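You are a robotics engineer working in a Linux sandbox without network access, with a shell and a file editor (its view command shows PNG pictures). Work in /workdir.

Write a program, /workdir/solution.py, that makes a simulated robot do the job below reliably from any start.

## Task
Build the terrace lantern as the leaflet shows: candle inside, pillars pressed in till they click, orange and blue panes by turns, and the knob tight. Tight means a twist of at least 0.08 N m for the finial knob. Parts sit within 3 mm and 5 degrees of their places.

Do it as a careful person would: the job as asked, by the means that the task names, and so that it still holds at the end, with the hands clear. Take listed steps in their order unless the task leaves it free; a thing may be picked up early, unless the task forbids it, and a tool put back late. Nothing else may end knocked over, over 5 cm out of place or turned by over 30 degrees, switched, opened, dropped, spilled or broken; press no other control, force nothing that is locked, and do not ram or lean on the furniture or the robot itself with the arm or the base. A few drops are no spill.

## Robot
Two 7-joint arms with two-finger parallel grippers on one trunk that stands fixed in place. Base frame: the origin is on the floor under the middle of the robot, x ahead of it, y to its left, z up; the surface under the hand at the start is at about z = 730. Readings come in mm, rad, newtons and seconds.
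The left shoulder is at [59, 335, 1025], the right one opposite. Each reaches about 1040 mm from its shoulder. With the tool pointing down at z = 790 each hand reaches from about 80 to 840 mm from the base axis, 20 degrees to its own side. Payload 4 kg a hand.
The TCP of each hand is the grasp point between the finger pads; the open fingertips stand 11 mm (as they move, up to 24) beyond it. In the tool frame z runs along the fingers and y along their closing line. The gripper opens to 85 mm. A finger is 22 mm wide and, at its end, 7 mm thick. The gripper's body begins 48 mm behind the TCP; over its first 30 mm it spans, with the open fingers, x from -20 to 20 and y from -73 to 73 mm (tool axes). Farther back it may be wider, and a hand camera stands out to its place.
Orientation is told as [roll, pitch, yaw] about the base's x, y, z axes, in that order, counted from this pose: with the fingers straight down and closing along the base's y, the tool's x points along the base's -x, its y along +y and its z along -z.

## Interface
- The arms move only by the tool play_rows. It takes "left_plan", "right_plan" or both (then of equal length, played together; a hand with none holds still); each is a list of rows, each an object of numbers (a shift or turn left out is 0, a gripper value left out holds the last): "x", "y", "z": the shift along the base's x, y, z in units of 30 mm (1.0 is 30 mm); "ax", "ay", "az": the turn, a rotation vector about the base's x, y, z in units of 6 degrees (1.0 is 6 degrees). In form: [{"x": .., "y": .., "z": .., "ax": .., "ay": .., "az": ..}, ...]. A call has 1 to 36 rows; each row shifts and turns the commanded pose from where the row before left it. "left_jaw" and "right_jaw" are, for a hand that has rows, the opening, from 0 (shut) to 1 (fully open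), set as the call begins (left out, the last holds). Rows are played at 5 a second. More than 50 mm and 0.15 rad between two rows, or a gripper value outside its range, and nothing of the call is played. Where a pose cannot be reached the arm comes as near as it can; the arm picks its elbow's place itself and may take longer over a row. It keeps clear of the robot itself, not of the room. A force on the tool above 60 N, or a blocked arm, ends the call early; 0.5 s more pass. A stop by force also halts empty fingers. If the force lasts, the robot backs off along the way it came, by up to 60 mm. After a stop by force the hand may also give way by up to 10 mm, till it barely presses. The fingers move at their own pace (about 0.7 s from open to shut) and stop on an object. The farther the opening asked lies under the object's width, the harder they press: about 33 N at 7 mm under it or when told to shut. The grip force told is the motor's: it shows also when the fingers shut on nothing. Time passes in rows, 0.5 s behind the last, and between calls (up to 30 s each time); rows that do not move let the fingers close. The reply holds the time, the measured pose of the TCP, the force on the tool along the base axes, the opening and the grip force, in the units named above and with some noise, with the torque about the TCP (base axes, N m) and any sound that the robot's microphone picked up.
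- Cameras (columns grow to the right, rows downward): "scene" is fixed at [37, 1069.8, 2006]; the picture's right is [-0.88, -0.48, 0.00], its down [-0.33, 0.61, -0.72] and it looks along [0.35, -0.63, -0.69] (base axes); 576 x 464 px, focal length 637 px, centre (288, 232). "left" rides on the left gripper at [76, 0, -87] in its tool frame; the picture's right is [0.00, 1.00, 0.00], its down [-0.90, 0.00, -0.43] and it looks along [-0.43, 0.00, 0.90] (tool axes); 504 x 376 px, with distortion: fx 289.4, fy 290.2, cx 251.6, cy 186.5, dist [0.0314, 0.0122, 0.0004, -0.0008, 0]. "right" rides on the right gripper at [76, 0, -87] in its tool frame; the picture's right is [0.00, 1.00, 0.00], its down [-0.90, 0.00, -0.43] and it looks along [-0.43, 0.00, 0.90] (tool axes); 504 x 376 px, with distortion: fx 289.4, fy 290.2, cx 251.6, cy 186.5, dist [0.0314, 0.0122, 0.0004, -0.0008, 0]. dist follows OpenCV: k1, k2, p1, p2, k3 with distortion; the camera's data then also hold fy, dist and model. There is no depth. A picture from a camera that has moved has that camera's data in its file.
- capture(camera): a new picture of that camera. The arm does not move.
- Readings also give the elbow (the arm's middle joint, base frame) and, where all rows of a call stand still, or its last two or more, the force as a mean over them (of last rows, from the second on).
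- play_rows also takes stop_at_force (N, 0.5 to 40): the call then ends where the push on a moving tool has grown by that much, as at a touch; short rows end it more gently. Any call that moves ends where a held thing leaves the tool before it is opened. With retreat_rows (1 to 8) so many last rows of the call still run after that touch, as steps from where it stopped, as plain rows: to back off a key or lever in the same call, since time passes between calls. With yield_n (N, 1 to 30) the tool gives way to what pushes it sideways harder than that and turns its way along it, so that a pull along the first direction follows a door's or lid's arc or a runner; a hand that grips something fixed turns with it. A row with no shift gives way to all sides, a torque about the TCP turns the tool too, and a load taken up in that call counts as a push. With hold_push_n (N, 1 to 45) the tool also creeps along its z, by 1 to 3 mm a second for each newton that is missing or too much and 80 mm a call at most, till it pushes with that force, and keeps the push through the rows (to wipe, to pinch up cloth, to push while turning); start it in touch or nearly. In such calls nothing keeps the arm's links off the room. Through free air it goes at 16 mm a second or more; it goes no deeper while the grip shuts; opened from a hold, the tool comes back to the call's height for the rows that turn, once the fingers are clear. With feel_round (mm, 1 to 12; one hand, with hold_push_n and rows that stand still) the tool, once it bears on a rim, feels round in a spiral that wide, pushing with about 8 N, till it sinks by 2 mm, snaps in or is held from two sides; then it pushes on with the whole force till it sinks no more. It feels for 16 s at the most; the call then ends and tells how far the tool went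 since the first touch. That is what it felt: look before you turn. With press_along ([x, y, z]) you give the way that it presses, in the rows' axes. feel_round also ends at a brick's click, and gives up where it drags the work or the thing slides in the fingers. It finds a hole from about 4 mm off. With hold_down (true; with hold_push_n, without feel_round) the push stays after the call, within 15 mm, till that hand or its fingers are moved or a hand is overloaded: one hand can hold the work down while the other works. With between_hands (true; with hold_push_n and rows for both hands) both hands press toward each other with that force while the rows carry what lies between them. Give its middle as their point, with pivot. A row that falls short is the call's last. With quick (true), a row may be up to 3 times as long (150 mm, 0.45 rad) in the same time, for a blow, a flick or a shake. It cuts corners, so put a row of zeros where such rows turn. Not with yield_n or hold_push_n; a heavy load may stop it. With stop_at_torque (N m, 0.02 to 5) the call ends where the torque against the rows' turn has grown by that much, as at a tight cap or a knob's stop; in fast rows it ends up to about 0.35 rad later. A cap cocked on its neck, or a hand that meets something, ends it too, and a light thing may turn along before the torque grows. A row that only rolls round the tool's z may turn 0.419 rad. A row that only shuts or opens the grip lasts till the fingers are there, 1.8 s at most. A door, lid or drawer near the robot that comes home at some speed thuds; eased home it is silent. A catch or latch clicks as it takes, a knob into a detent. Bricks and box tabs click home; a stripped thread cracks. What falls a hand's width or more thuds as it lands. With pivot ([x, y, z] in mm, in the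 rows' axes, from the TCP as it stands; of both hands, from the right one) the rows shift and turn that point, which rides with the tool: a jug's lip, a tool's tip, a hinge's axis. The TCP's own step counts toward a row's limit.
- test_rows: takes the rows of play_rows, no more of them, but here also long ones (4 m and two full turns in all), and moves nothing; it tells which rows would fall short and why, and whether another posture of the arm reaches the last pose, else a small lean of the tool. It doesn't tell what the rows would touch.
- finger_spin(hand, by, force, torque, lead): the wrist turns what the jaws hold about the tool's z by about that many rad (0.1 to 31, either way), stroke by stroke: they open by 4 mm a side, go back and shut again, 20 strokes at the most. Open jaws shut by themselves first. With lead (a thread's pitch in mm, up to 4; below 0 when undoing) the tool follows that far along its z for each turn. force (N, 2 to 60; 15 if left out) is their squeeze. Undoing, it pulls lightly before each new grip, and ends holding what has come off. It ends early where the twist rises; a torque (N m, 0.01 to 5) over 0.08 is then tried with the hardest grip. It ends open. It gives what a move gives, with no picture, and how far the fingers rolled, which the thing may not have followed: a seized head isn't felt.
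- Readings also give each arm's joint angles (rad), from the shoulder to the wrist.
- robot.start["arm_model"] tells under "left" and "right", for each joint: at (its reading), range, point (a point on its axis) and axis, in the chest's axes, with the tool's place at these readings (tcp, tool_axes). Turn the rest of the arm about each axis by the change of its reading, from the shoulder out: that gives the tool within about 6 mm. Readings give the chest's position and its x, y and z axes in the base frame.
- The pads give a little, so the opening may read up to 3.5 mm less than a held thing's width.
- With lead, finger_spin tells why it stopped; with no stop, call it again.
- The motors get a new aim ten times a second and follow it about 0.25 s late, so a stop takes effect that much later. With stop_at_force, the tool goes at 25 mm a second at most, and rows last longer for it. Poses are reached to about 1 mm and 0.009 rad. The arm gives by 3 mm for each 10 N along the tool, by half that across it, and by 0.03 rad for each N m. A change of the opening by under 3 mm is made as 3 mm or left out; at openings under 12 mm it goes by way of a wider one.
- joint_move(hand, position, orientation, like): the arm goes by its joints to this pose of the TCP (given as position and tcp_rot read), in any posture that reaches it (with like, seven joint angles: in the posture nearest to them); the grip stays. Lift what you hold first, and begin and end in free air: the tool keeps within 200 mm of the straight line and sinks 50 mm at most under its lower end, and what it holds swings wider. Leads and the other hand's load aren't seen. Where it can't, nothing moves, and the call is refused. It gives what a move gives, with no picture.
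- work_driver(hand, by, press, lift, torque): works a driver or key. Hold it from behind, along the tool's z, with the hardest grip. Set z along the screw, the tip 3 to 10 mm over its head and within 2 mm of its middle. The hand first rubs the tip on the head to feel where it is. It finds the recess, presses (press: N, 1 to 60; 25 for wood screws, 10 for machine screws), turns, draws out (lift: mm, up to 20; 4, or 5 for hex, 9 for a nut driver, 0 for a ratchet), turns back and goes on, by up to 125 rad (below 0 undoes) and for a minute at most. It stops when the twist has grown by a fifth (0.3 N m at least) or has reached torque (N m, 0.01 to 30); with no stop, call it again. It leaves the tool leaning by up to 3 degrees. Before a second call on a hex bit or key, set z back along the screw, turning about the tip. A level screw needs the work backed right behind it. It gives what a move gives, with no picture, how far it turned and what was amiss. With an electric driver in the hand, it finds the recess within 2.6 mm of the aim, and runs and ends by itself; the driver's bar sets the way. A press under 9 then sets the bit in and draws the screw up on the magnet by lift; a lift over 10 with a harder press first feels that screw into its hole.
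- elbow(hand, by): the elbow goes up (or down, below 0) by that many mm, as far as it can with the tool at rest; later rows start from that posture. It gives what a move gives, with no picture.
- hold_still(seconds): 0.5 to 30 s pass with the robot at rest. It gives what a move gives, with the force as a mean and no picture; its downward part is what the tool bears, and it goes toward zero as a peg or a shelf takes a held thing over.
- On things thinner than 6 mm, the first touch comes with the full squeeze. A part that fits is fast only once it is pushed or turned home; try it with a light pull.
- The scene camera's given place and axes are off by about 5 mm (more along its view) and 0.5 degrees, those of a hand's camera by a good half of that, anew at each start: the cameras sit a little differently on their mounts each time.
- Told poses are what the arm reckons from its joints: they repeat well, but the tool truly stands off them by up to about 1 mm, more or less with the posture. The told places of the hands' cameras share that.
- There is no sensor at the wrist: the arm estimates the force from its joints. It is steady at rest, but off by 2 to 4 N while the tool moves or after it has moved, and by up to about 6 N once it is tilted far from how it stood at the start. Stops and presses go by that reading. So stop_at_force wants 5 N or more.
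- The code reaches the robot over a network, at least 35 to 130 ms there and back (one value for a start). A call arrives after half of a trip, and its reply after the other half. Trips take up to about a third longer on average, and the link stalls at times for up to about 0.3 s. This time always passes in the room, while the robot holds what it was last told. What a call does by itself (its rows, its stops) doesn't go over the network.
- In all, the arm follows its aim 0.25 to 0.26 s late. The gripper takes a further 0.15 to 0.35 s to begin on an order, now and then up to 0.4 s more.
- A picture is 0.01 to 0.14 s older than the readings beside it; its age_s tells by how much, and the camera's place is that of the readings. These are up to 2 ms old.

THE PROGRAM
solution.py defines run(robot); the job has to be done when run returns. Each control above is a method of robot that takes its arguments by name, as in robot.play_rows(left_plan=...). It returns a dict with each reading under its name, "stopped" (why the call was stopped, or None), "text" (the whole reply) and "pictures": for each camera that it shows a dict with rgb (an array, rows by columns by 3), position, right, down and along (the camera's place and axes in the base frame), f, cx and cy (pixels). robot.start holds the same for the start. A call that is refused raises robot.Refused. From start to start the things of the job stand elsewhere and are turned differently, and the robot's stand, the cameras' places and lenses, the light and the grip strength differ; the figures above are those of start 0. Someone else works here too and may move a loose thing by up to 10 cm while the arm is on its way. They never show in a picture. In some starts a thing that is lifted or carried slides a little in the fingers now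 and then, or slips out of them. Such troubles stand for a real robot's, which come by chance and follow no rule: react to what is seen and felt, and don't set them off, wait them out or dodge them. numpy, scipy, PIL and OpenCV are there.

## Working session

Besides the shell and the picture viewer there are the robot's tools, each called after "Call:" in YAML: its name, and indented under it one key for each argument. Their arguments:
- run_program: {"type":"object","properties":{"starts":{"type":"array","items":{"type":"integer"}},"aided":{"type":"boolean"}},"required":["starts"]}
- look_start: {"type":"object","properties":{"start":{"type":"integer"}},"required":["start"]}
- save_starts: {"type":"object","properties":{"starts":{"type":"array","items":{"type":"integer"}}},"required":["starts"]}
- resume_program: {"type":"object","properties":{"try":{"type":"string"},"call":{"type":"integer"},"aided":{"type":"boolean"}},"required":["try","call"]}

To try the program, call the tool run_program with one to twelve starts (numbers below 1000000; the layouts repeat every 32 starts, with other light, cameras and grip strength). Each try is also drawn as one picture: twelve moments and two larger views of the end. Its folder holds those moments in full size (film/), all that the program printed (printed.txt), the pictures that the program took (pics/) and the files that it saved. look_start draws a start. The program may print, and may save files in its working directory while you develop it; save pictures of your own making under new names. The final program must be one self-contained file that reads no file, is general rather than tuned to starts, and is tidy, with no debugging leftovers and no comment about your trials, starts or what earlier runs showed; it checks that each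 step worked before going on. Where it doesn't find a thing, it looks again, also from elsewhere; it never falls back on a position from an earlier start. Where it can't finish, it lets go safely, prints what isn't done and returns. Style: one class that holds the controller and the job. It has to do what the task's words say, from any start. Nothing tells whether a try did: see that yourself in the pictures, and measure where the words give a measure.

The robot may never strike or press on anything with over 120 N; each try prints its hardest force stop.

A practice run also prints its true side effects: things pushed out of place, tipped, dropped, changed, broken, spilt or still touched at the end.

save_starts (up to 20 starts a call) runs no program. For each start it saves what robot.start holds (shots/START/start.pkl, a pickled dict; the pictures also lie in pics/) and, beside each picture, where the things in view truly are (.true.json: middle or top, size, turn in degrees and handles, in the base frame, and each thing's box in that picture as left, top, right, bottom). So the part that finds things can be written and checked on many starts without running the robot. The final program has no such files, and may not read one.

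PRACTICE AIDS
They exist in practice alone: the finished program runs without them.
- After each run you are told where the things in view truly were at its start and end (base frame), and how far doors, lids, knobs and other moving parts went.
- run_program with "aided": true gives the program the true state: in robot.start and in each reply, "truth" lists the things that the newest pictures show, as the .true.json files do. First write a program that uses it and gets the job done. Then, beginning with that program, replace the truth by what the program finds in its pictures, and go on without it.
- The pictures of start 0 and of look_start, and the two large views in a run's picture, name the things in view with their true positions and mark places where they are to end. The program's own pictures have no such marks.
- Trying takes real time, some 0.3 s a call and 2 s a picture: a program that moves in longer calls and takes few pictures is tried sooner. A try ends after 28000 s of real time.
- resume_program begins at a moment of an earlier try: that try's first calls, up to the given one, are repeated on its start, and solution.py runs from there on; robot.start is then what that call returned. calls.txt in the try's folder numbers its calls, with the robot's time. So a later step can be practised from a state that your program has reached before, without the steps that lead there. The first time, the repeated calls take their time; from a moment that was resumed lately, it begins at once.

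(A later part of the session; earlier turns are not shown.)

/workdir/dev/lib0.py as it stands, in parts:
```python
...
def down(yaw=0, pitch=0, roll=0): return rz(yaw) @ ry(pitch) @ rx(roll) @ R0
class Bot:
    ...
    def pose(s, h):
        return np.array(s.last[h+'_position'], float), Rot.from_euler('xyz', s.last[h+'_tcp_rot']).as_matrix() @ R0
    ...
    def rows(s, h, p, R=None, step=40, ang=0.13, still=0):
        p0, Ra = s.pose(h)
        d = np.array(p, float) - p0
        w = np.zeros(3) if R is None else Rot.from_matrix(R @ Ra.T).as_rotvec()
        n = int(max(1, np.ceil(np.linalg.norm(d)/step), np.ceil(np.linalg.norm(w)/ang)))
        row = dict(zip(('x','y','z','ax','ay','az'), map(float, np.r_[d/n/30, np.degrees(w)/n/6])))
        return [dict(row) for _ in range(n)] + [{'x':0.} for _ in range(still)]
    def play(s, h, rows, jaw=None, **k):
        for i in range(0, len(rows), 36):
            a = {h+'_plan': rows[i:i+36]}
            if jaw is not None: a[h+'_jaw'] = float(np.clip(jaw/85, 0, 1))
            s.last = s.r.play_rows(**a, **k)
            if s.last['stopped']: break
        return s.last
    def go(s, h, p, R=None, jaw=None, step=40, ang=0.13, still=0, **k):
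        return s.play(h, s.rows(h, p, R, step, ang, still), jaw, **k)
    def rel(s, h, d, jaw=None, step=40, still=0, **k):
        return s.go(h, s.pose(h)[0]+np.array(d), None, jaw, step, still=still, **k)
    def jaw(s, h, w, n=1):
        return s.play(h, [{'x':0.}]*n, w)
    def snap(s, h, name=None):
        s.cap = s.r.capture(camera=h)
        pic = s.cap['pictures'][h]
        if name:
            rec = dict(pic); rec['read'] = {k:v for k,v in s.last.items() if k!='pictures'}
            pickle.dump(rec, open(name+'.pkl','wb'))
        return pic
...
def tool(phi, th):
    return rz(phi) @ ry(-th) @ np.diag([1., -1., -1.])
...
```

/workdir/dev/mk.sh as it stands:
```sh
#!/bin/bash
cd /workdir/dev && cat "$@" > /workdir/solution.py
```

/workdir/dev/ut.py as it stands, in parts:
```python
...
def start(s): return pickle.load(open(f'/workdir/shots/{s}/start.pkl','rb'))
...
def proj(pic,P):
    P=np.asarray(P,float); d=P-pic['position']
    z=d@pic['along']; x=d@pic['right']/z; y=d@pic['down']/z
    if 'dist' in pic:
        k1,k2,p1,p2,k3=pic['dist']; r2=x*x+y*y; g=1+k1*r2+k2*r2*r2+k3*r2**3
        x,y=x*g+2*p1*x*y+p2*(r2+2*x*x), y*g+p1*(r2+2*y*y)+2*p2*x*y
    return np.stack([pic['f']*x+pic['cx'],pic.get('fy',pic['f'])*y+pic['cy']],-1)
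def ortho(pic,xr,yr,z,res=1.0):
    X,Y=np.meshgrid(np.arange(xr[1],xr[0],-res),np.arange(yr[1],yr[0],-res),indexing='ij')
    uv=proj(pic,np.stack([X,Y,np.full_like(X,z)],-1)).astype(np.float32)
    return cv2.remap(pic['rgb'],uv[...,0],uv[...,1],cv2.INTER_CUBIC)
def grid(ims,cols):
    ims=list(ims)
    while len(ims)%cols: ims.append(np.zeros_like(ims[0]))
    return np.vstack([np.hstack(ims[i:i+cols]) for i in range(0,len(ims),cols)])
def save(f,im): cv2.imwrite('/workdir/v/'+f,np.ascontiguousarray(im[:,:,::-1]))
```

View /workdir/v/a.png

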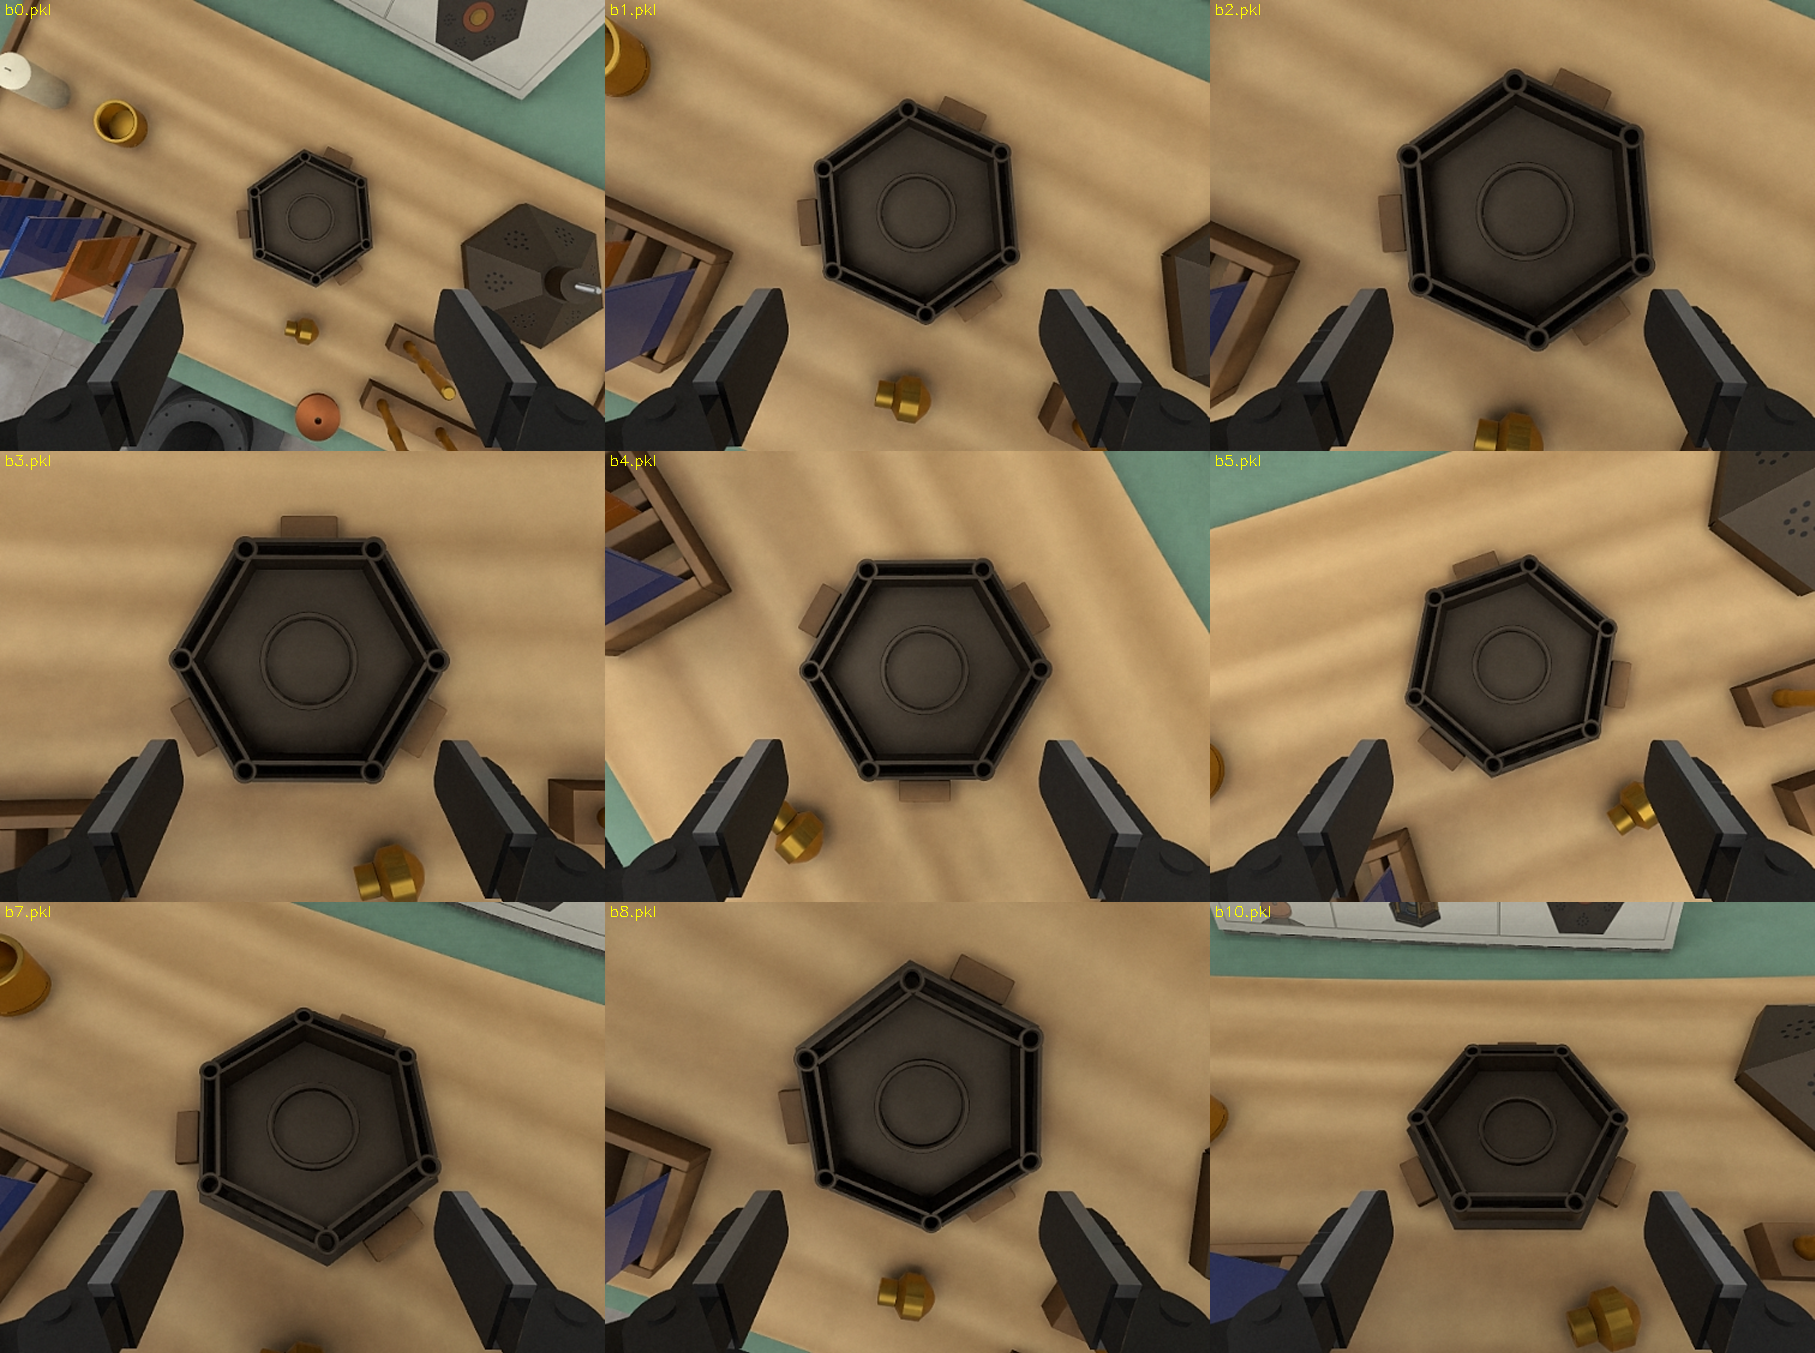

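View /workdir/v/b.png

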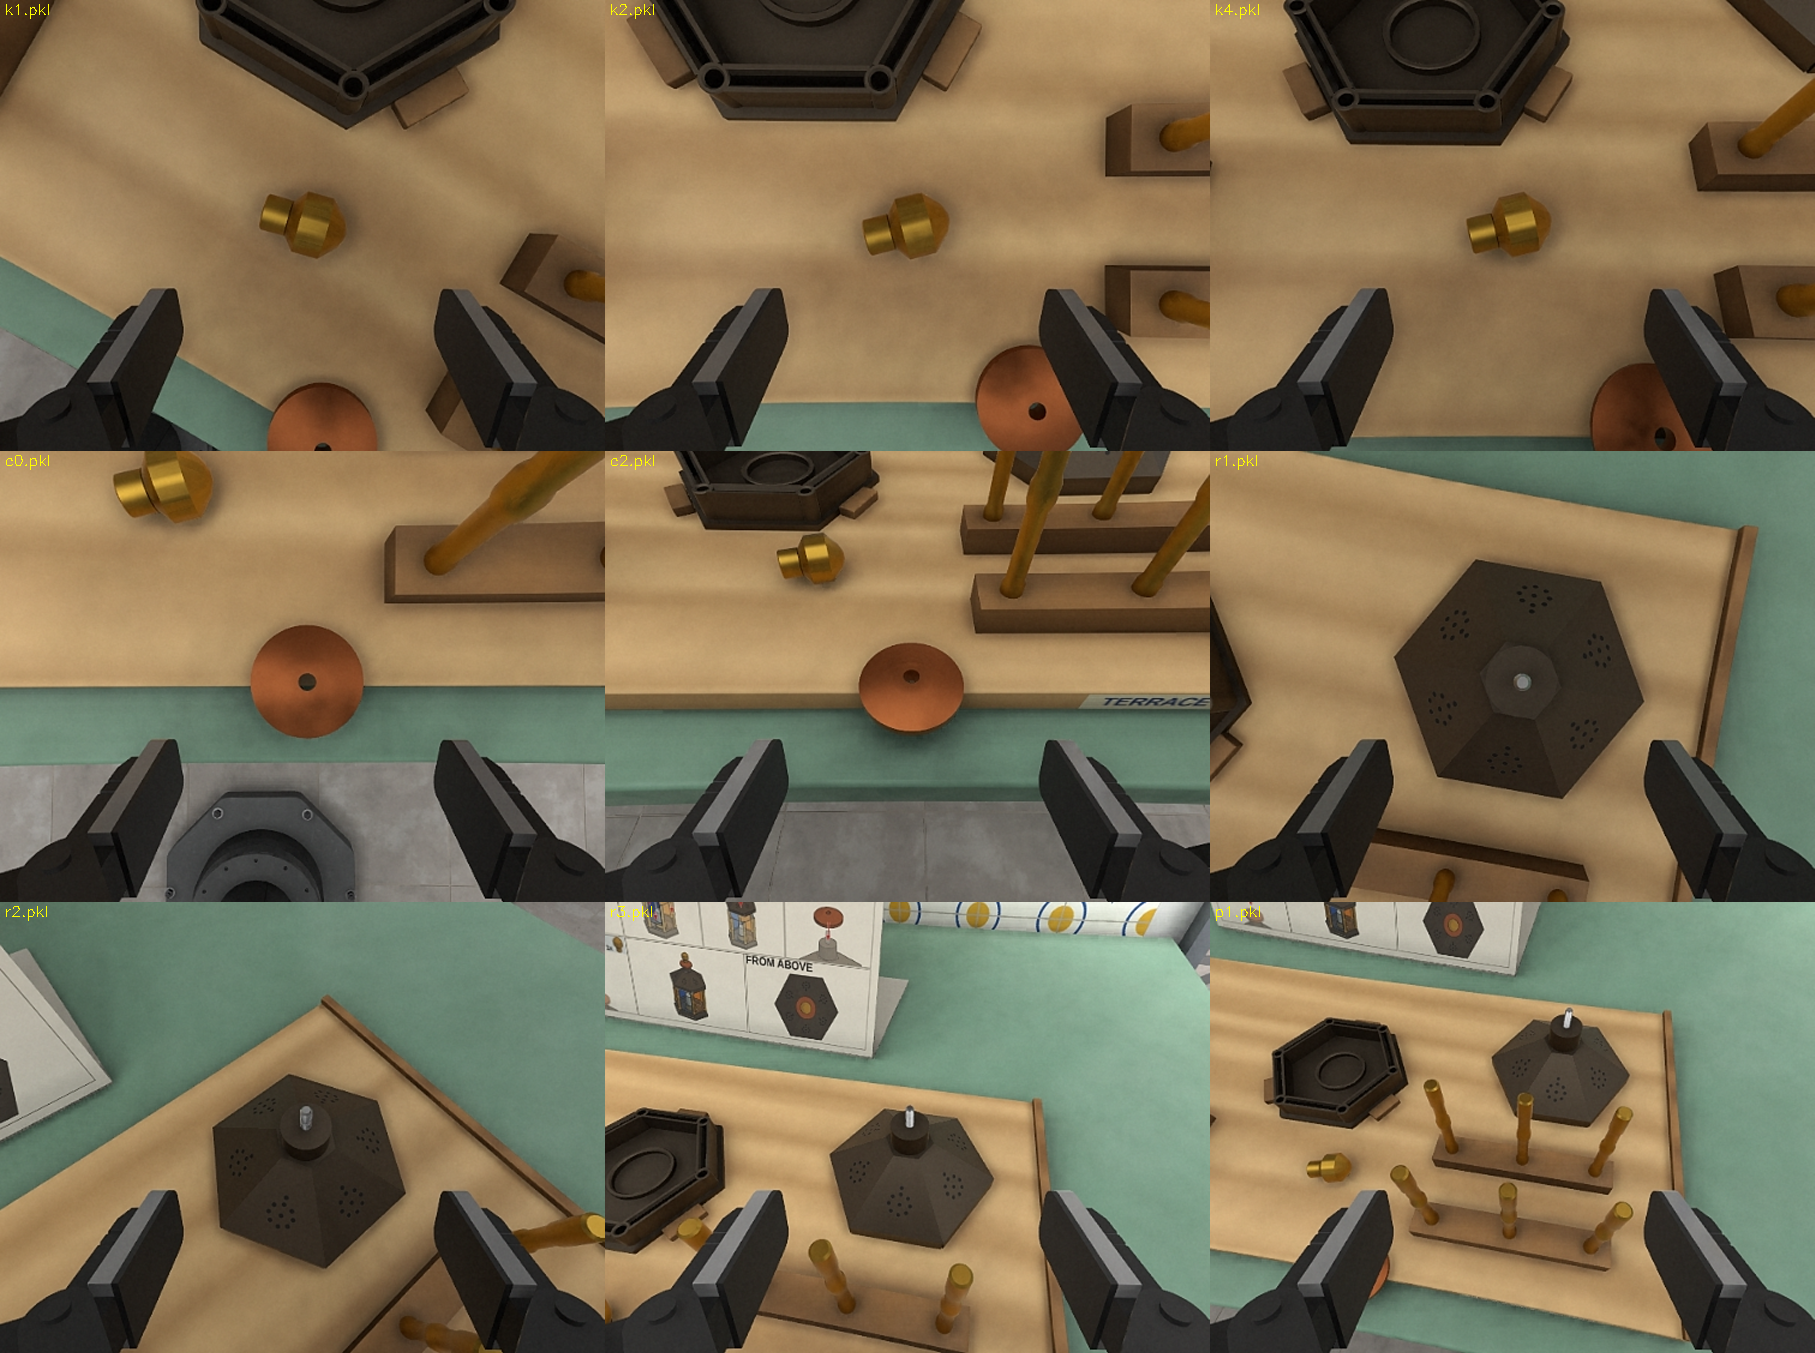

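```bash
cd /workdir/dev && cat >> ut.py <<'EOF'
from scipy.spatial.transform import Rotation as Rot
from scipy.optimize import least_squares
from scipy.ndimage import map_coordinates, gaussian_filter
def load(f): return pickle.load(open('/workdir/runs/'+f+'.pkl','rb'))
def corr(pic,c):
    """camera corrected by c = (shift in camera axes, rotvec in camera axes)"""
    A=np.stack([pic['right'],pic['down'],pic['along']],1)
    U,_,V=np.linalg.svd(A);A=U@V
    q=dict(pic); q['position']=pic['position']+A@c[:3]
    B=A@Rot.from_rotvec(c[3:6]).as_matrix()
    q['right'],q['down'],q['along']=B.T
    return q
def ray(pic,uv):
    K=np.array([[pic['f'],0,pic['cx']],[0,pic.get('fy',pic['f']),pic['cy']],[0,0,1]])
    n=cv2.undistortPoints(np.asarray(uv,float).reshape(-1,1,2),K,np.asarray(pic.get('dist',np.zeros(5)),float)).reshape(-1,2)
    return n[:,:1]*pic['right']+n[:,1:]*pic['down']+pic['along']
def onz(pic,uv,z):
    d=ray(pic,uv); return pic['position']+d*((z-pic['position'][2])/d[:,2:])
def samp(im,uv): return map_coordinates(im,[uv[...,1],uv[...,0]],order=1,mode='nearest')
EOF
cat > g1.py <<'EOF'
from ut import *
pics=[load('006_start1/b%d'%i) for i in range(11)]+[load('005_start1/base%d'%i) for i in range(3)]
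def sockets(g): a=np.radians(30+60*np.arange(6))+g[4]; return np.c_[g[0]+g[3]*np.cos(a),g[1]+g[3]*np.sin(a),np.full(6,g[2])]
a=np.linspace(0,2*np.pi,24,endpoint=False); circ=np.c_[np.cos(a),np.sin(a),0*a]
def find(pic,S,rng):
    g=gaussian_filter(pic['rgb'].astype(float).mean(2),0.6); g=np.minimum(g,np.percentile(samp(g,proj(pic,S.mean(0)+circ*30)),50)*1.3)
    out=[]
    for s in S:
        c=proj(pic,s); ring=proj(pic,s+circ*4.9)-c; disc=np.vstack([proj(pic,s+circ*r)-c for r in (1.5,3.0)])
        best=c
        for st,n in ((0.5,rng*2),(0.1,5)):
            o=np.stack(np.meshgrid(np.arange(-n,n+1),np.arange(-n,n+1)),-1).reshape(-1,2)*st+best
            sc=samp(g,o[:,None]+ring).mean(1)-samp(g,o[:,None]+disc).mean(1)
            best=o[sc.argmax()]
        out.append(best)
    return np.array(out)
x=np.r_[684,-10,770,56,0,np.zeros(6)]
for it,rng in enumerate((7,4,2)):
    obs=[find(corr(p,x[5:]),sockets(x),rng) for p in pics]
    f=lambda x:np.concatenate([(proj(corr(p,x[5:]),sockets(x))-o).ravel() for p,o in zip(pics,obs)])
    r=least_squares(f,x,loss='soft_l1',f_scale=0.5); x=r.x
    print(np.round(x[:8],2),np.degrees(x[8:]).round(2),np.sqrt((r.fun**2).mean()))
R=r.fun.reshape(-1,6,2); print(R.mean(1).round(2).tolist(), (R-R.mean(1,keepdims=True)).std((1,2)).round(2))
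np.save('cal1.npy',x)
ims=[np.clip(ortho(corr(p,x[5:]),(x[0]-70,x[0]+70),(x[1]-70,x[1]+70),x[2],0.15).astype(float)*2.5,0,255).astype(np.uint8) for p in (pics[3],pics[10])]
save('a.png',grid(ims,2))
EOF
python3 g1.py
```

```text
[ 6.8734e+02 -9.8300e+00  7.7164e+02  5.8780e+01  2.0000e-02  2.7800e+00
 -1.6000e+00 -1.4810e+01] [-0.25 -1.13 -1.02] 3.880175160709626
[ 6.8925e+02 -9.2300e+00  7.7168e+02  6.0690e+01  2.0000e-02  2.4000e+00
 -3.1500e+00 -2.4090e+01] [-0.38 -1.11 -0.94] 3.04315243879338
[ 6.9038e+02 -9.5900e+00  7.7125e+02  6.3020e+01  2.0000e-02  3.9600e+00
 -5.9600e+00 -3.1150e+01] [-0.88 -1.38 -0.81] 1.9598266497680432
[[-0.09, 0.64], [0.28, -0.47], [0.84, 0.75], [0.44, 0.27], [0.86, -0.01], [-0.23, -0.72], [1.38, 1.09], [2.09, 0.95], [-0.94, -0.16], [-0.34, -0.69], [-0.98, 0.06], [0.78, -1.78], [-0.66, -0.03], [-2.17, 1.3]] [0.26 1.95 1.7  1.63 2.02 2.18 2.2  1.68 1.7  1.51 1.53 0.54 2.25 1.58]
```

View /workdir/v/a.png

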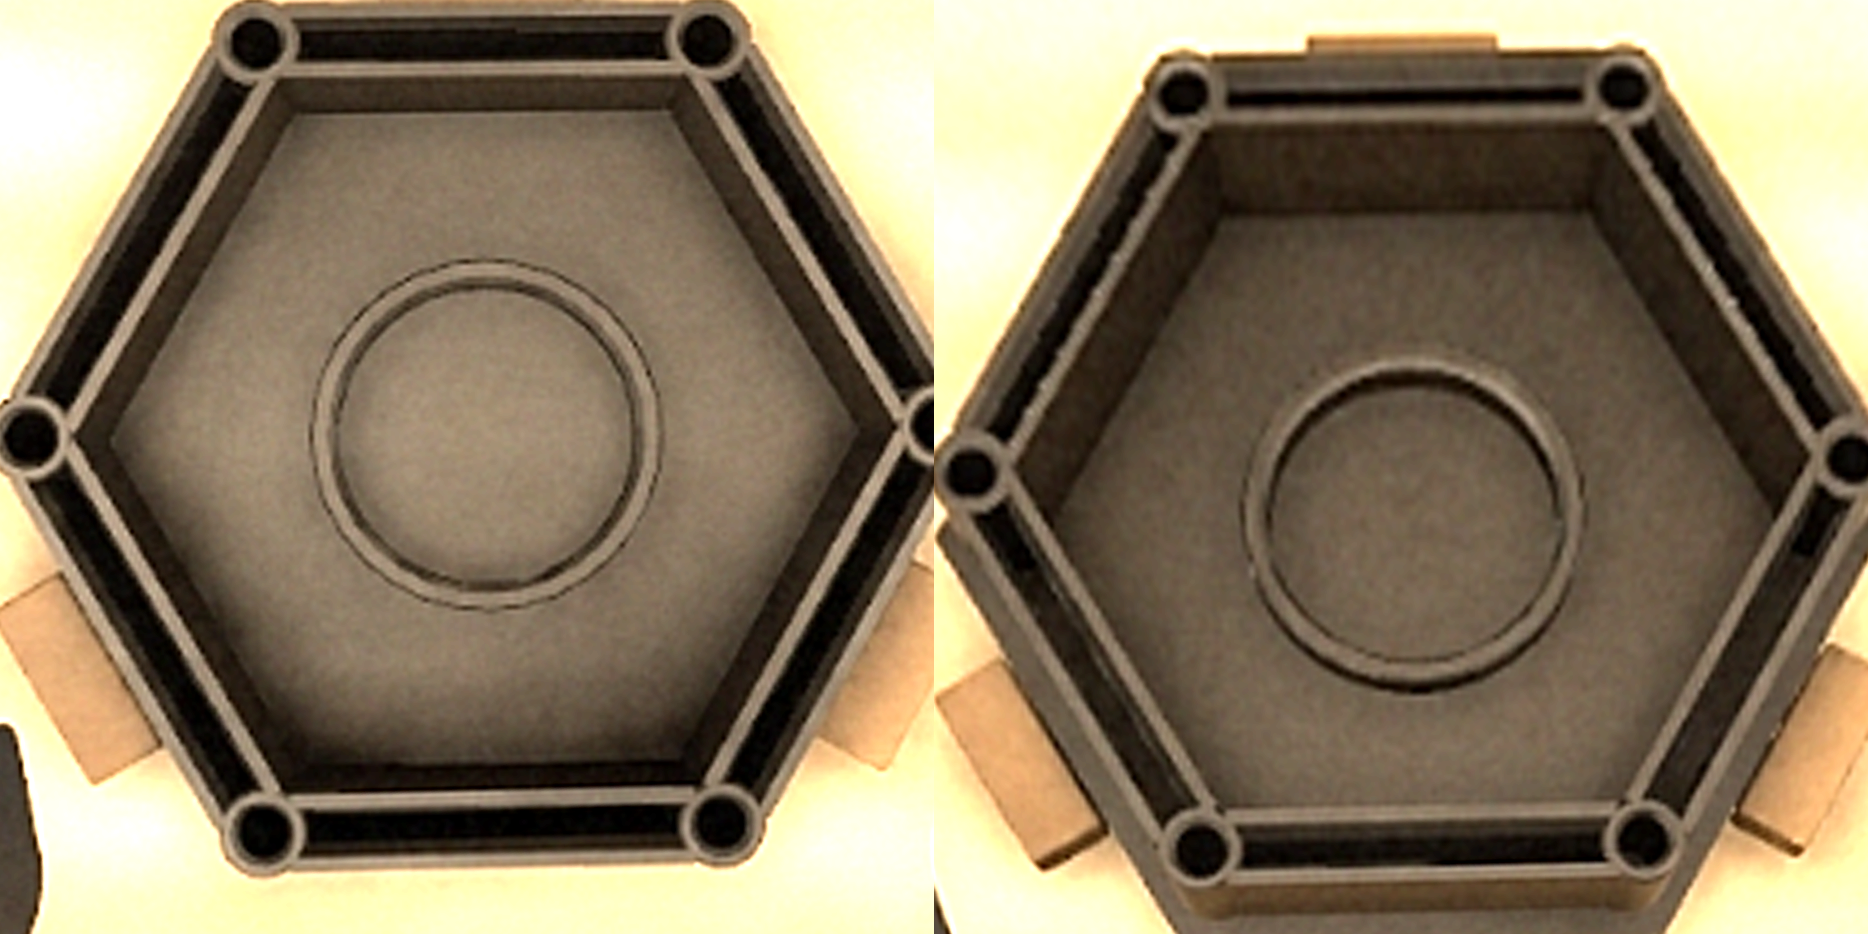

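```bash
cd /workdir/dev && python3 - <<'EOF'
s=open('g1.py').read()
s=s.replace("for it,rng in enumerate((7,4,2)):\n    obs=[find(corr(p,x[5:]),sockets(x),rng) for p in pics]",
"""def coarse(pic,x):
    g=gaussian_filter(pic['rgb'].astype(float).mean(2),0.8); g=np.minimum(g,55)
    best=(-9,)
    for R in np.arange(54,66,0.7):
        S=sockets([x[0],x[1],x[2],R,0]); ring=proj(pic,S[:,None]+circ[::2]*4.9); disc=proj(pic,S[:,None]+circ[::2]*2)
        o=np.stack(np.meshgrid(np.arange(-14,15),np.arange(-14,15)),-1).reshape(-1,1,1,2)
        sc=np.sort(samp(g,o+ring),2)[:,:,:7].mean((1,2))-samp(g,o+disc).mean((1,2))
        if sc.max()>best[0]: best=(sc.max(),proj(pic,S)+o[sc.argmax(),0],R)
    return onz(pic,best[1],x[2])
for it,rng in enumerate((2,2,2)):
    obs=[find(corr(p,x[5:]),sockets(x) if it else coarse(p,x),rng) for p in pics]""")
open('g1.py','w').write(s)
EOF
python3 g1.py
```

```text
[692.37 -10.57 764.62  57.44   0.    -1.85  -1.18   6.97] [ 0.06 -0.1  -0.28] 0.4648116478282692
[692.43 -10.57 764.61  57.55   0.    -1.83  -1.25   6.82] [ 0.05 -0.11 -0.25] 0.4681418508068958
[692.42 -10.56 764.6   57.56   0.    -1.81  -1.26   6.77] [ 0.05 -0.12 -0.31] 0.4740763859023363
[[0.04, -0.1], [-0.44, 0.0], [-0.37, -0.39], [-0.14, 0.2], [0.08, -0.07], [-0.29, 0.24], [-0.11, -0.53], [0.8, 0.31], [0.13, 0.24], [1.35, -0.08], [0.38, -0.05], [-0.37, 0.81], [0.2, -0.23], [-0.4, -0.06]] [0.23 0.12 0.21 0.2  0.28 0.14 0.27 0.23 0.31 0.21 0.31 0.13 0.07 0.29]
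```

```bash
cd /workdir/dev && cat >> ut.py <<'EOF'
R0=np.diag([-1.,1,-1])
def fk(m,q,chest=np.array([0,0,1024.85])):
    Rm=np.eye(3);t=np.zeros(3);ax=[];pt=[]
    for a,p,q0,qi in zip(m['axis'],m['point'],m['at'],q):
        a=np.array(a);a=a/np.linalg.norm(a);p=np.array(p)
        ax.append(Rm@a);pt.append(Rm@p+t+chest)
        Q=Rot.from_rotvec(a*(qi-q0)).as_matrix()
        t=t+Rm@(p-Q@p);Rm=Rm@Q
    return Rm@np.array(m['tcp'])+t+chest,Rm@np.array(m['tool_axes']).T,np.array(ax),np.array(pt)
EOF
cat >> g1.py <<'EOF'
m=start(1)['arm_model']['right']
J=[]
for p in pics:
    rd=p['read']; R=Rot.from_euler('xyz',rd['right_tcp_rot']).as_matrix()@R0
    P,Rf,ax,pt=fk(m,rd['right_joint angles']); J.append((ax,pt))
    A=np.stack([p['right'],p['down'],p['along']],1)
    print((R.T@(p['position']-rd['right_position'])).round(2),(R.T@A)[:,2].round(4),(P-rd['right_position']).round(1),np.degrees(Rot.from_matrix(Rf@R.T).as_rotvec()).round(2),p['age_s'])
def cj(p,j,x):
    q=corr(p,x[5:11]); q['f']=q['f']*(1+x[18]);q['fy']=q['fy']*(1+x[18])
    w=(j[0]*x[11:18,None]); q['position']=q['position']+np.cross(w,q['position']-j[1]).sum(0)
    Q=Rot.from_rotvec(w.sum(0)).as_matrix()
    for k in ('right','down','along'): q[k]=Q@q[k]
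    return q
for sj,sf in ((1e-6,0.03),(0.002,1e-6),(0.002,0.03)):
    f=lambda x:np.concatenate([(proj(cj(p,j,x),sockets(x))-o).ravel() for p,o,j in zip(pics,obs,J)]+[x[11:18]/sj*0.3,x[18:]/sf*0.3])
    r=least_squares(f,np.r_[x[:11],np.zeros(8)],loss='soft_l1',f_scale=0.5,x_scale='jac'); y=r.x
    print(np.round(y[:8],2),np.degrees(y[8:18]).round(2),y[18].round(4),np.sqrt((r.fun**2).mean()))
    R=r.fun[:-8].reshape(-1,6,2); print(R.mean(1).round(2).tolist())
EOF
python3 g1.py | tail -21
```

```text
[ 76.04   0.58 -86.84] [-4.308e-01 -1.000e-04  9.025e-01] [ 0.9 -0.5  0.3] [ 0.08 -0.07 -0.12] 0.092
[ 75.92   0.42 -87.09] [-4.310e-01  1.000e-04  9.024e-01] [-0.3  0.4  0.4] [ 0.02 -0.01  0.07] 0.107
[ 76.3    0.22 -86.87] [-4.300e-01 -5.000e-04  9.029e-01] [-0.1  0.8 -0.1] [ 0.02 -0.04  0.12] 0.088
[ 76.33  -0.17 -87.44] [-4.310e-01 -7.000e-04  9.024e-01] [ 0.  -0.1  0.4] [-0.    0.01  0.06] 0.075
[ 76.46   0.47 -87.07] [-0.4324  0.0011  0.9017] [-0.4 -0.2 -0.1] [ 0.    0.08 -0.01] 0.086
[ 75.85  -0.1  -87.08] [-0.4311 -0.0016  0.9023] [ 0.5 -0.7 -0. ] [-0.04  0.05 -0.05] 0.093
[ 76.56   0.26 -87.49] [-4.294e-01  3.000e-04  9.031e-01] [ 0.1 -0.  -0. ] [ 0.02 -0.   -0.07] 0.099
[ 76.19   0.4  -87.39] [-4.306e-01 -3.000e-04  9.025e-01] [ 0.4 -0.1 -0.1] [0.03 0.02 0.03] 0.103
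[ 75.57  -0.8  -86.54] [-0.4323 -0.0014  0.9018] [-0.5  0.2 -0.2] [-0.02  0.06  0.04] 0.082
[ 76.66   0.68 -87.  ] [-4.310e-01  1.000e-04  9.024e-01] [ 0.9 -1.   0.8] [-0.02 -0.05 -0.12] 0.101
[ 77.15  -0.24 -86.91] [-4.291e-01  3.000e-04  9.033e-01] [ 0.3  0.3 -0.2] [ 0.04 -0.03 -0.03] 0.081
[ 76.5   -0.44 -86.98] [-0.4308 -0.0013  0.9024] [ 0.1 -0.2  0.6] [-0.02 -0.04  0.06] 0.085
[ 76.77  -0.45 -87.15] [-4.308e-01  9.000e-04  9.024e-01] [-0.4 -0.1 -0.4] [-0.05 -0.03  0.09] 0.075
[692.36 -10.58 764.51  57.32   0.    -1.81  -1.26   6.6 ] [ 0.03 -0.11 -0.31  0.   -0.    0.   -0.   -0.   -0.    0.  ] 0.0056 0.4606050890527744
[[0.04, -0.15], [-0.45, -0.01], [-0.37, -0.38], [-0.1, 0.2], [0.04, -0.08], [-0.25, 0.21], [-0.17, -0.56], [0.81, 0.33], [0.14, 0.23], [1.33, -0.08], [0.41, -0.04], [-0.36, 0.79], [0.22, -0.16], [-0.37, -0.05]]
[ 6.9295e+02 -9.9700e+00  7.6441e+02  5.8010e+01  1.0000e-02 -1.7500e+00
 -1.5000e+00  5.6800e+00] [-0.   -0.11 -0.53  0.    0.03 -0.01 -0.09 -0.03  0.02  0.01] -0.0 0.35222127914128065
[[0.15, -0.14], [-0.27, 0.12], [-0.22, -0.18], [0.22, 0.01], [-0.07, 0.09], [-0.06, -0.27], [-0.14, -0.49], [-0.01, 0.57], [0.14, 0.09], [0.5, -0.14], [-0.01, -0.03], [-0.37, 0.82], [0.31, -0.07], [-0.09, 0.0]]
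[ 6.9328e+02 -1.0000e+01  7.6445e+02  5.8790e+01  1.0000e-02 -1.6800e+00
 -1.5200e+00  5.8400e+00] [ 0.03 -0.13 -0.58  0.    0.06  0.01 -0.12 -0.03  0.03  0.01] -0.0152 0.34396167212774814
[[0.12, -0.06], [-0.25, 0.19], [-0.21, -0.15], [0.2, -0.01], [0.01, 0.12], [-0.08, -0.26], [0.04, -0.41], [-0.04, 0.55], [0.04, 0.07], [0.46, -0.15], [-0.01, -0.07], [-0.37, 0.84], [0.31, -0.21], [-0.14, -0.0]]
```

```bash
cd /workdir/dev && cat >> ut.py <<'EOF'
def plane(pic,O,eu,ev,ur,vr,res,gain=1,gridmm=10,gamma=1):
    U,V=np.meshgrid(np.arange(ur[0],ur[1],res),np.arange(vr[1],vr[0],-res))
    uv=proj(pic,np.array(O,float)+U[...,None]*np.array(eu)+V[...,None]*np.array(ev)).astype(np.float32)
    im=cv2.remap(pic['rgb'],uv[...,0],uv[...,1],cv2.INTER_CUBIC).astype(float)
    im=np.clip(255*(im*gain/255)**gamma,0,255).astype(np.uint8)
    ov=im.copy()
    for u in range(int(np.ceil(ur[0]/gridmm))*gridmm,int(ur[1]),gridmm):
        x=int(round((u-ur[0])/res)); cv2.line(ov,(x,0),(x,9999),(0,255,255),1); cv2.putText(im,str(u),(x+2,10),0,0.35,(255,255,255),1)
    for v in range(int(np.ceil(vr[0]/gridmm))*gridmm,int(vr[1]),gridmm):
        y=int(round((vr[1]-v)/res)); cv2.line(ov,(0,y),(9999,y),(0,255,255),1); cv2.putText(im,str(v),(2,y-2),0,0.35,(255,255,255),1)
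    return cv2.addWeighted(im,0.75,ov,0.25,0)
def pad(ims):
    H=max(i.shape[0] for i in ims);W=max(i.shape[1] for i in ims)
    return [cv2.copyMakeBorder(i,0,H-i.shape[0],0,W-i.shape[1],0) for i in ims]
def hcat(ims):
    H=max(i.shape[0] for i in ims)
    return np.hstack([cv2.copyMakeBorder(i,0,H-i.shape[0],0,4,0) for i in ims])
def vcat(ims):
    W=max(i.shape[1] for i in ims)
    return np.vstack([cv2.copyMakeBorder(i,0,4,0,W-i.shape[1],0) for i in ims])
def side(pic,O,ur,vr,res,**k):
    d=np.array(O,float)-pic['position']; d[2]=0; d/=np.linalg.norm(d)
    return plane(pic,O,[d[1],-d[0],0],[0,0,1],ur,vr,res,**k)
EOF
python3 -c "
from ut import *
c=np.r_[-1.75,-1.5,5.7,np.radians([0,-.11,-.45])]
L=lambda n:corr(load('006_start1/'+n),c)
a=np.radians(14)
k=plane(L('k2'),[590,-55,758],[np.sin(a),-np.cos(a),0],[np.cos(a),np.sin(a),0],(-25,25),(-22,22),0.08,gridmm=5)
w=plane(L('c0'),[521,-99,748],[0,-1,0],[1,0,0],(-26,26),(-26,26),0.1,gridmm=5)
w2=side(L('c2'),[521,-99,745],(-26,26),(-30,35),0.12,gridmm=5)
r=side(L('r3'),[734,-225,745],(-75,75),(-30,95),0.17,gain=1.3,gamma=.7)
p=side(L('p1'),[624,-205,745],(-14,14),(-5,120),0.17,gridmm=5)
p2=side(corr(load('005_start1/pil'),c),[564,-205,745],(-14,14),(-5,120),0.17,gridmm=5)
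r1=plane(L('r1'),[734,-225,812],[0,-1,0],[1,0,0],(-25,25),(-25,25),0.1,gridmm=5,gain=1.3,gamma=.7)
save('a.png',vcat([hcat([k,w,w2]),hcat([r,p,p2,r1])]))
"
```

```text
(no output)
```

View /workdir/v/a.png

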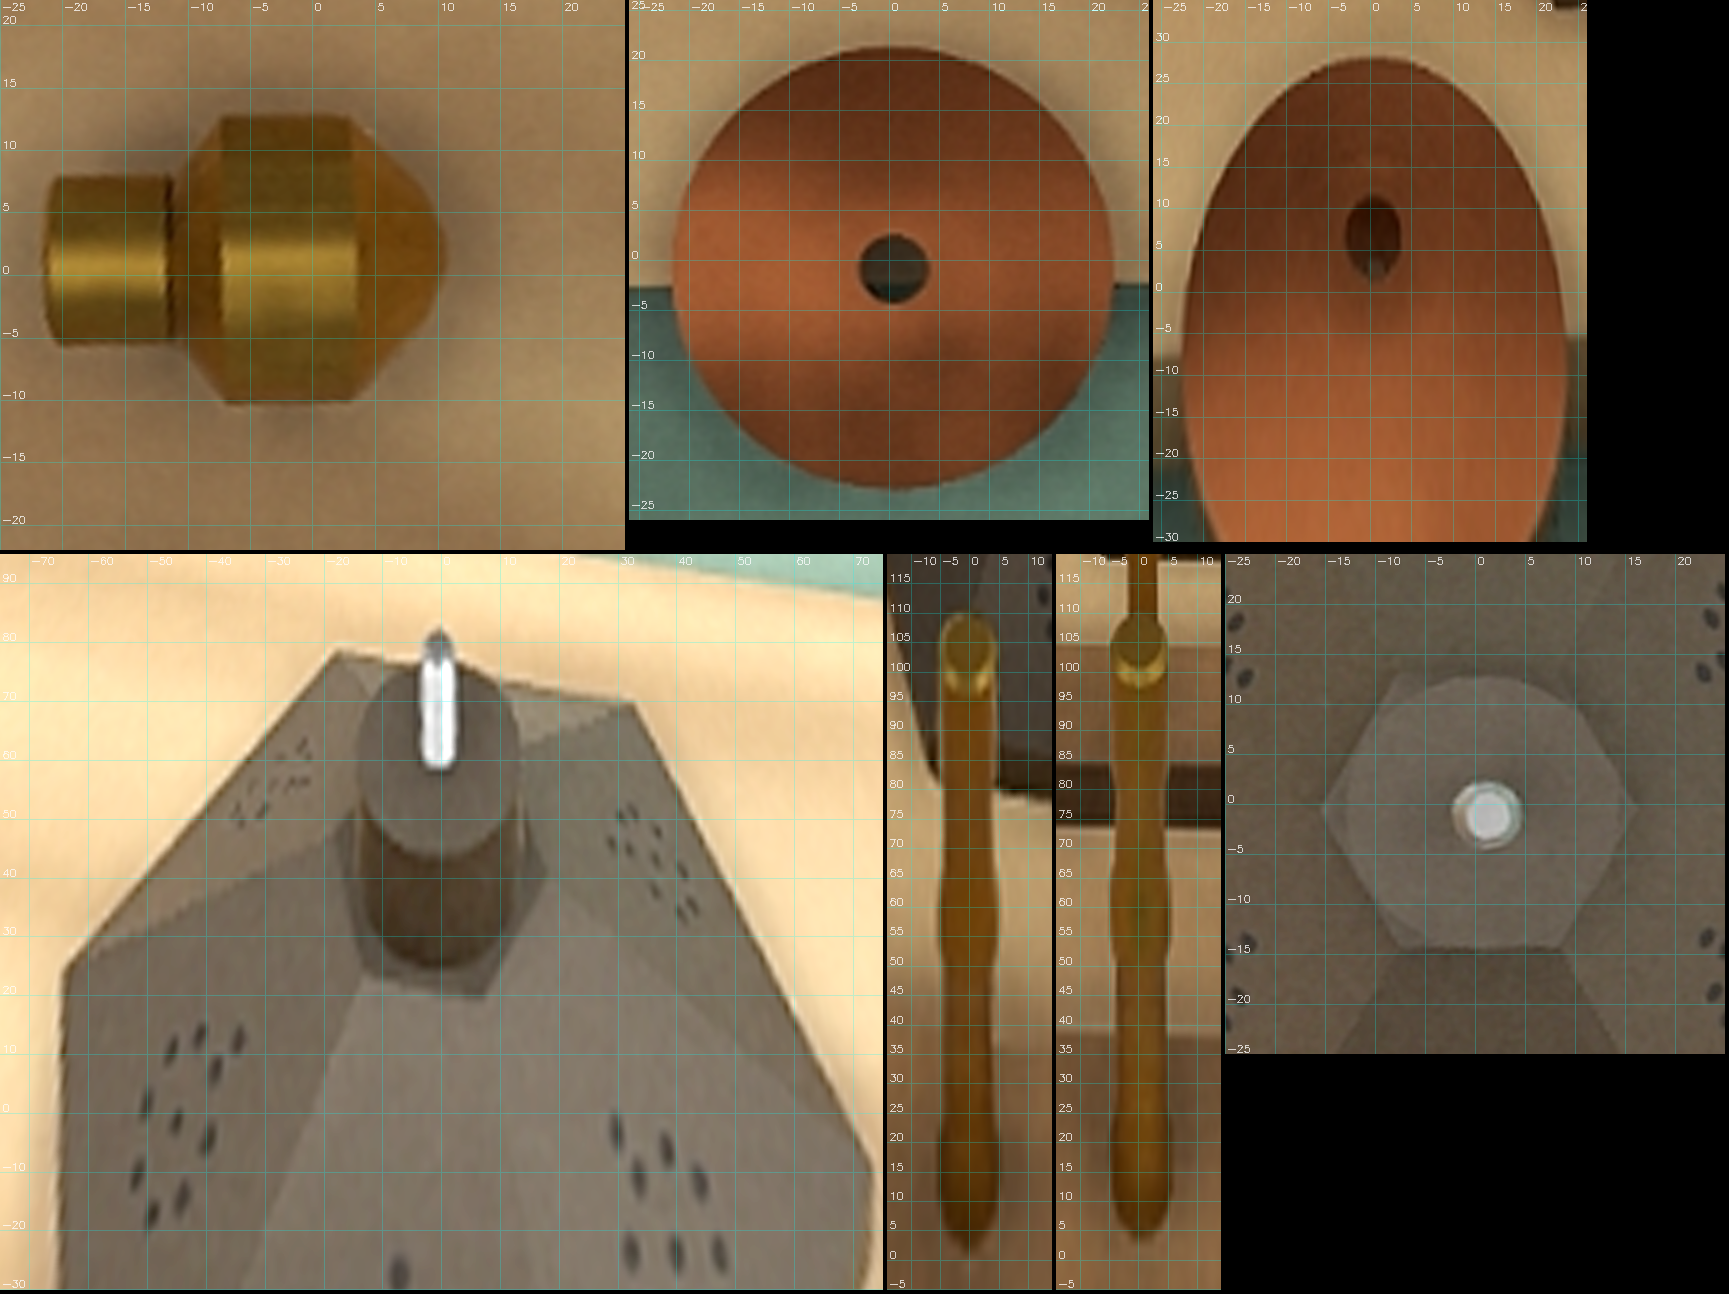

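```bash
cd /workdir/dev && cat >> lib0.py <<'EOF'
def short(b,h,tag=''):
    l=b.last
    ex=[x for x in l['text'].split('\n') if not x.startswith(('left_','right_','chest','time')) and 'joints allow' not in x]
    print(tag,'t=%.1f'%l['time'],l[h+'_position'],'F',l[h+'_force'],'T',l[h+'_ft_torque'],'gap',l[h+'_finger_gap'],l[h+'_grip_force'],'STOP '+str(l['stopped']) if l['stopped'] else '',ex or '')
def err(b,h,p,R):
    q,Q=b.pose(h); return (q-p).round(2),np.degrees(Rot.from_matrix(Q@R.T).as_rotvec()).round(2)
def hold(b,s=0.5): b.last=b.r.hold_still(seconds=s)
def fine(b,h,p,R,n=3):
    p=np.array(p,float)
    for i in range(n):
        b.go(h,p,R,still=1)
        e=err(b,h,p,R)
        if np.abs(e[0]).max()<0.25 and np.abs(e[1]).max()<0.2: break
    return e
EOF
cat > e3.py <<'EOF'
def run(robot):
    b = Bot(robot)
    b.play('right',b.rows('right',[430,-400,1050],down())+[{'az':-3.75}]*8)
    h='left'
    b.play(h,b.rows(h,[450,300,1050],down())+[{'az':3.75}]*8)
    R=tool(-15,22); p=np.array([699,190,830.])
    b.go(h,p,R,jaw=60); print(err(b,h,p,R),b.last['left_joint angles'])
    for i in range(4): hold(b); print(' hold',err(b,h,p,R))
    for i in range(2): b.play(h,[{'x':0.}]); print(' zero',err(b,h,p,R))
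    for i in range(4): b.go(h,p,R); print(' corr',err(b,h,p,R)); hold(b); print('   hold',err(b,h,p,R))
    for i in range(4): b.play(h,[{'x':0.3/30}]); print(' +0.3',err(b,h,p,R))
    for i in range(4): b.play(h,[{'ay':0.2/6}]); print(' +0.2deg',err(b,h,p,R))
    for i in range(3):
        b.go(h,p+[30,20,40],R,still=2); print(' away',err(b,h,p+[30,20,40],R)); b.go(h,p,R,still=2); print(' back',err(b,h,p,R))
    print(fine(b,h,[699,190,776],R)); b.snap(h,'cup0')
    b.jaw(h,30); short(b,h,'grip'); b.snap(h,'cup1')
    b.rel(h,[0,0,40]); short(b,h,'lift'); b.snap(h,'cup2')
    b.go(h,[693.5,-10,816],R); print(fine(b,h,[693.5,-10,792],R)); b.snap(h,'cup3')
    b.rel(h,[0,0,-20],step=2,stop_at_force=6); short(b,h,'down'); hold(b); short(b,h)
    b.jaw(h,52); b.rel(h,[0,0,60]); b.snap(h,'cup4')
    b.go(h,[699,265,840],R); fine(b,h,[699,265,798],R); b.snap(h,'can0')
    b.jaw(h,22); short(b,h,'grip'); b.rel(h,[0,0,50]); b.snap(h,'can1')
    b.go(h,[693.5,-10,848],R); print(fine(b,h,[693.5,-10,830],R)); b.snap(h,'can2')
    b.rel(h,[0,0,-35],step=2,stop_at_force=6); short(b,h,'down'); hold(b); short(b,h)
    b.jaw(h,45); b.rel(h,[0,0,60]); b.snap(h,'can3')
    b.go(h,[560,250,950],R)
    h='right'
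    R=tool(20,20)
    b.go(h,[624,-145,900],R,jaw=30); print(b.last['right_joint angles']); fine(b,h,[624,-145,843],R); b.snap(h,'pil0')
    b.jaw(h,0); short(b,h,'grip'); b.snap(h,'pil1')
    b.rel(h,[0,0,20],step=5); short(b,h,'lift'); b.rel(h,[0,0,50]); b.snap(h,'pil2')
    S=np.array([693.5-50.2,-10-29])
    b.go(h,[*S,913],R); print(fine(b,h,[*S,864],R)); b.snap(h,'pil3')
    b.snap('scene','sc1')
    b.rel(h,[0,0,-25],step=1.5,stop_at_force=6); short(b,h,'down'); hold(b); short(b,h); b.snap(h,'pil4')
    for i in range(14):
        b.play(h,[{'z':-1/30},{'z':0.},{'z':0.}]); short(b,h,' push')
        if b.last['right_force'][2]>48: break
    b.snap(h,'pil5')
    b.jaw(h,25); b.rel(h,[0,0,50]); b.snap(h,'pil6')
EOF
./mk.sh lib0.py e3.py
```

```text
(no output)
```

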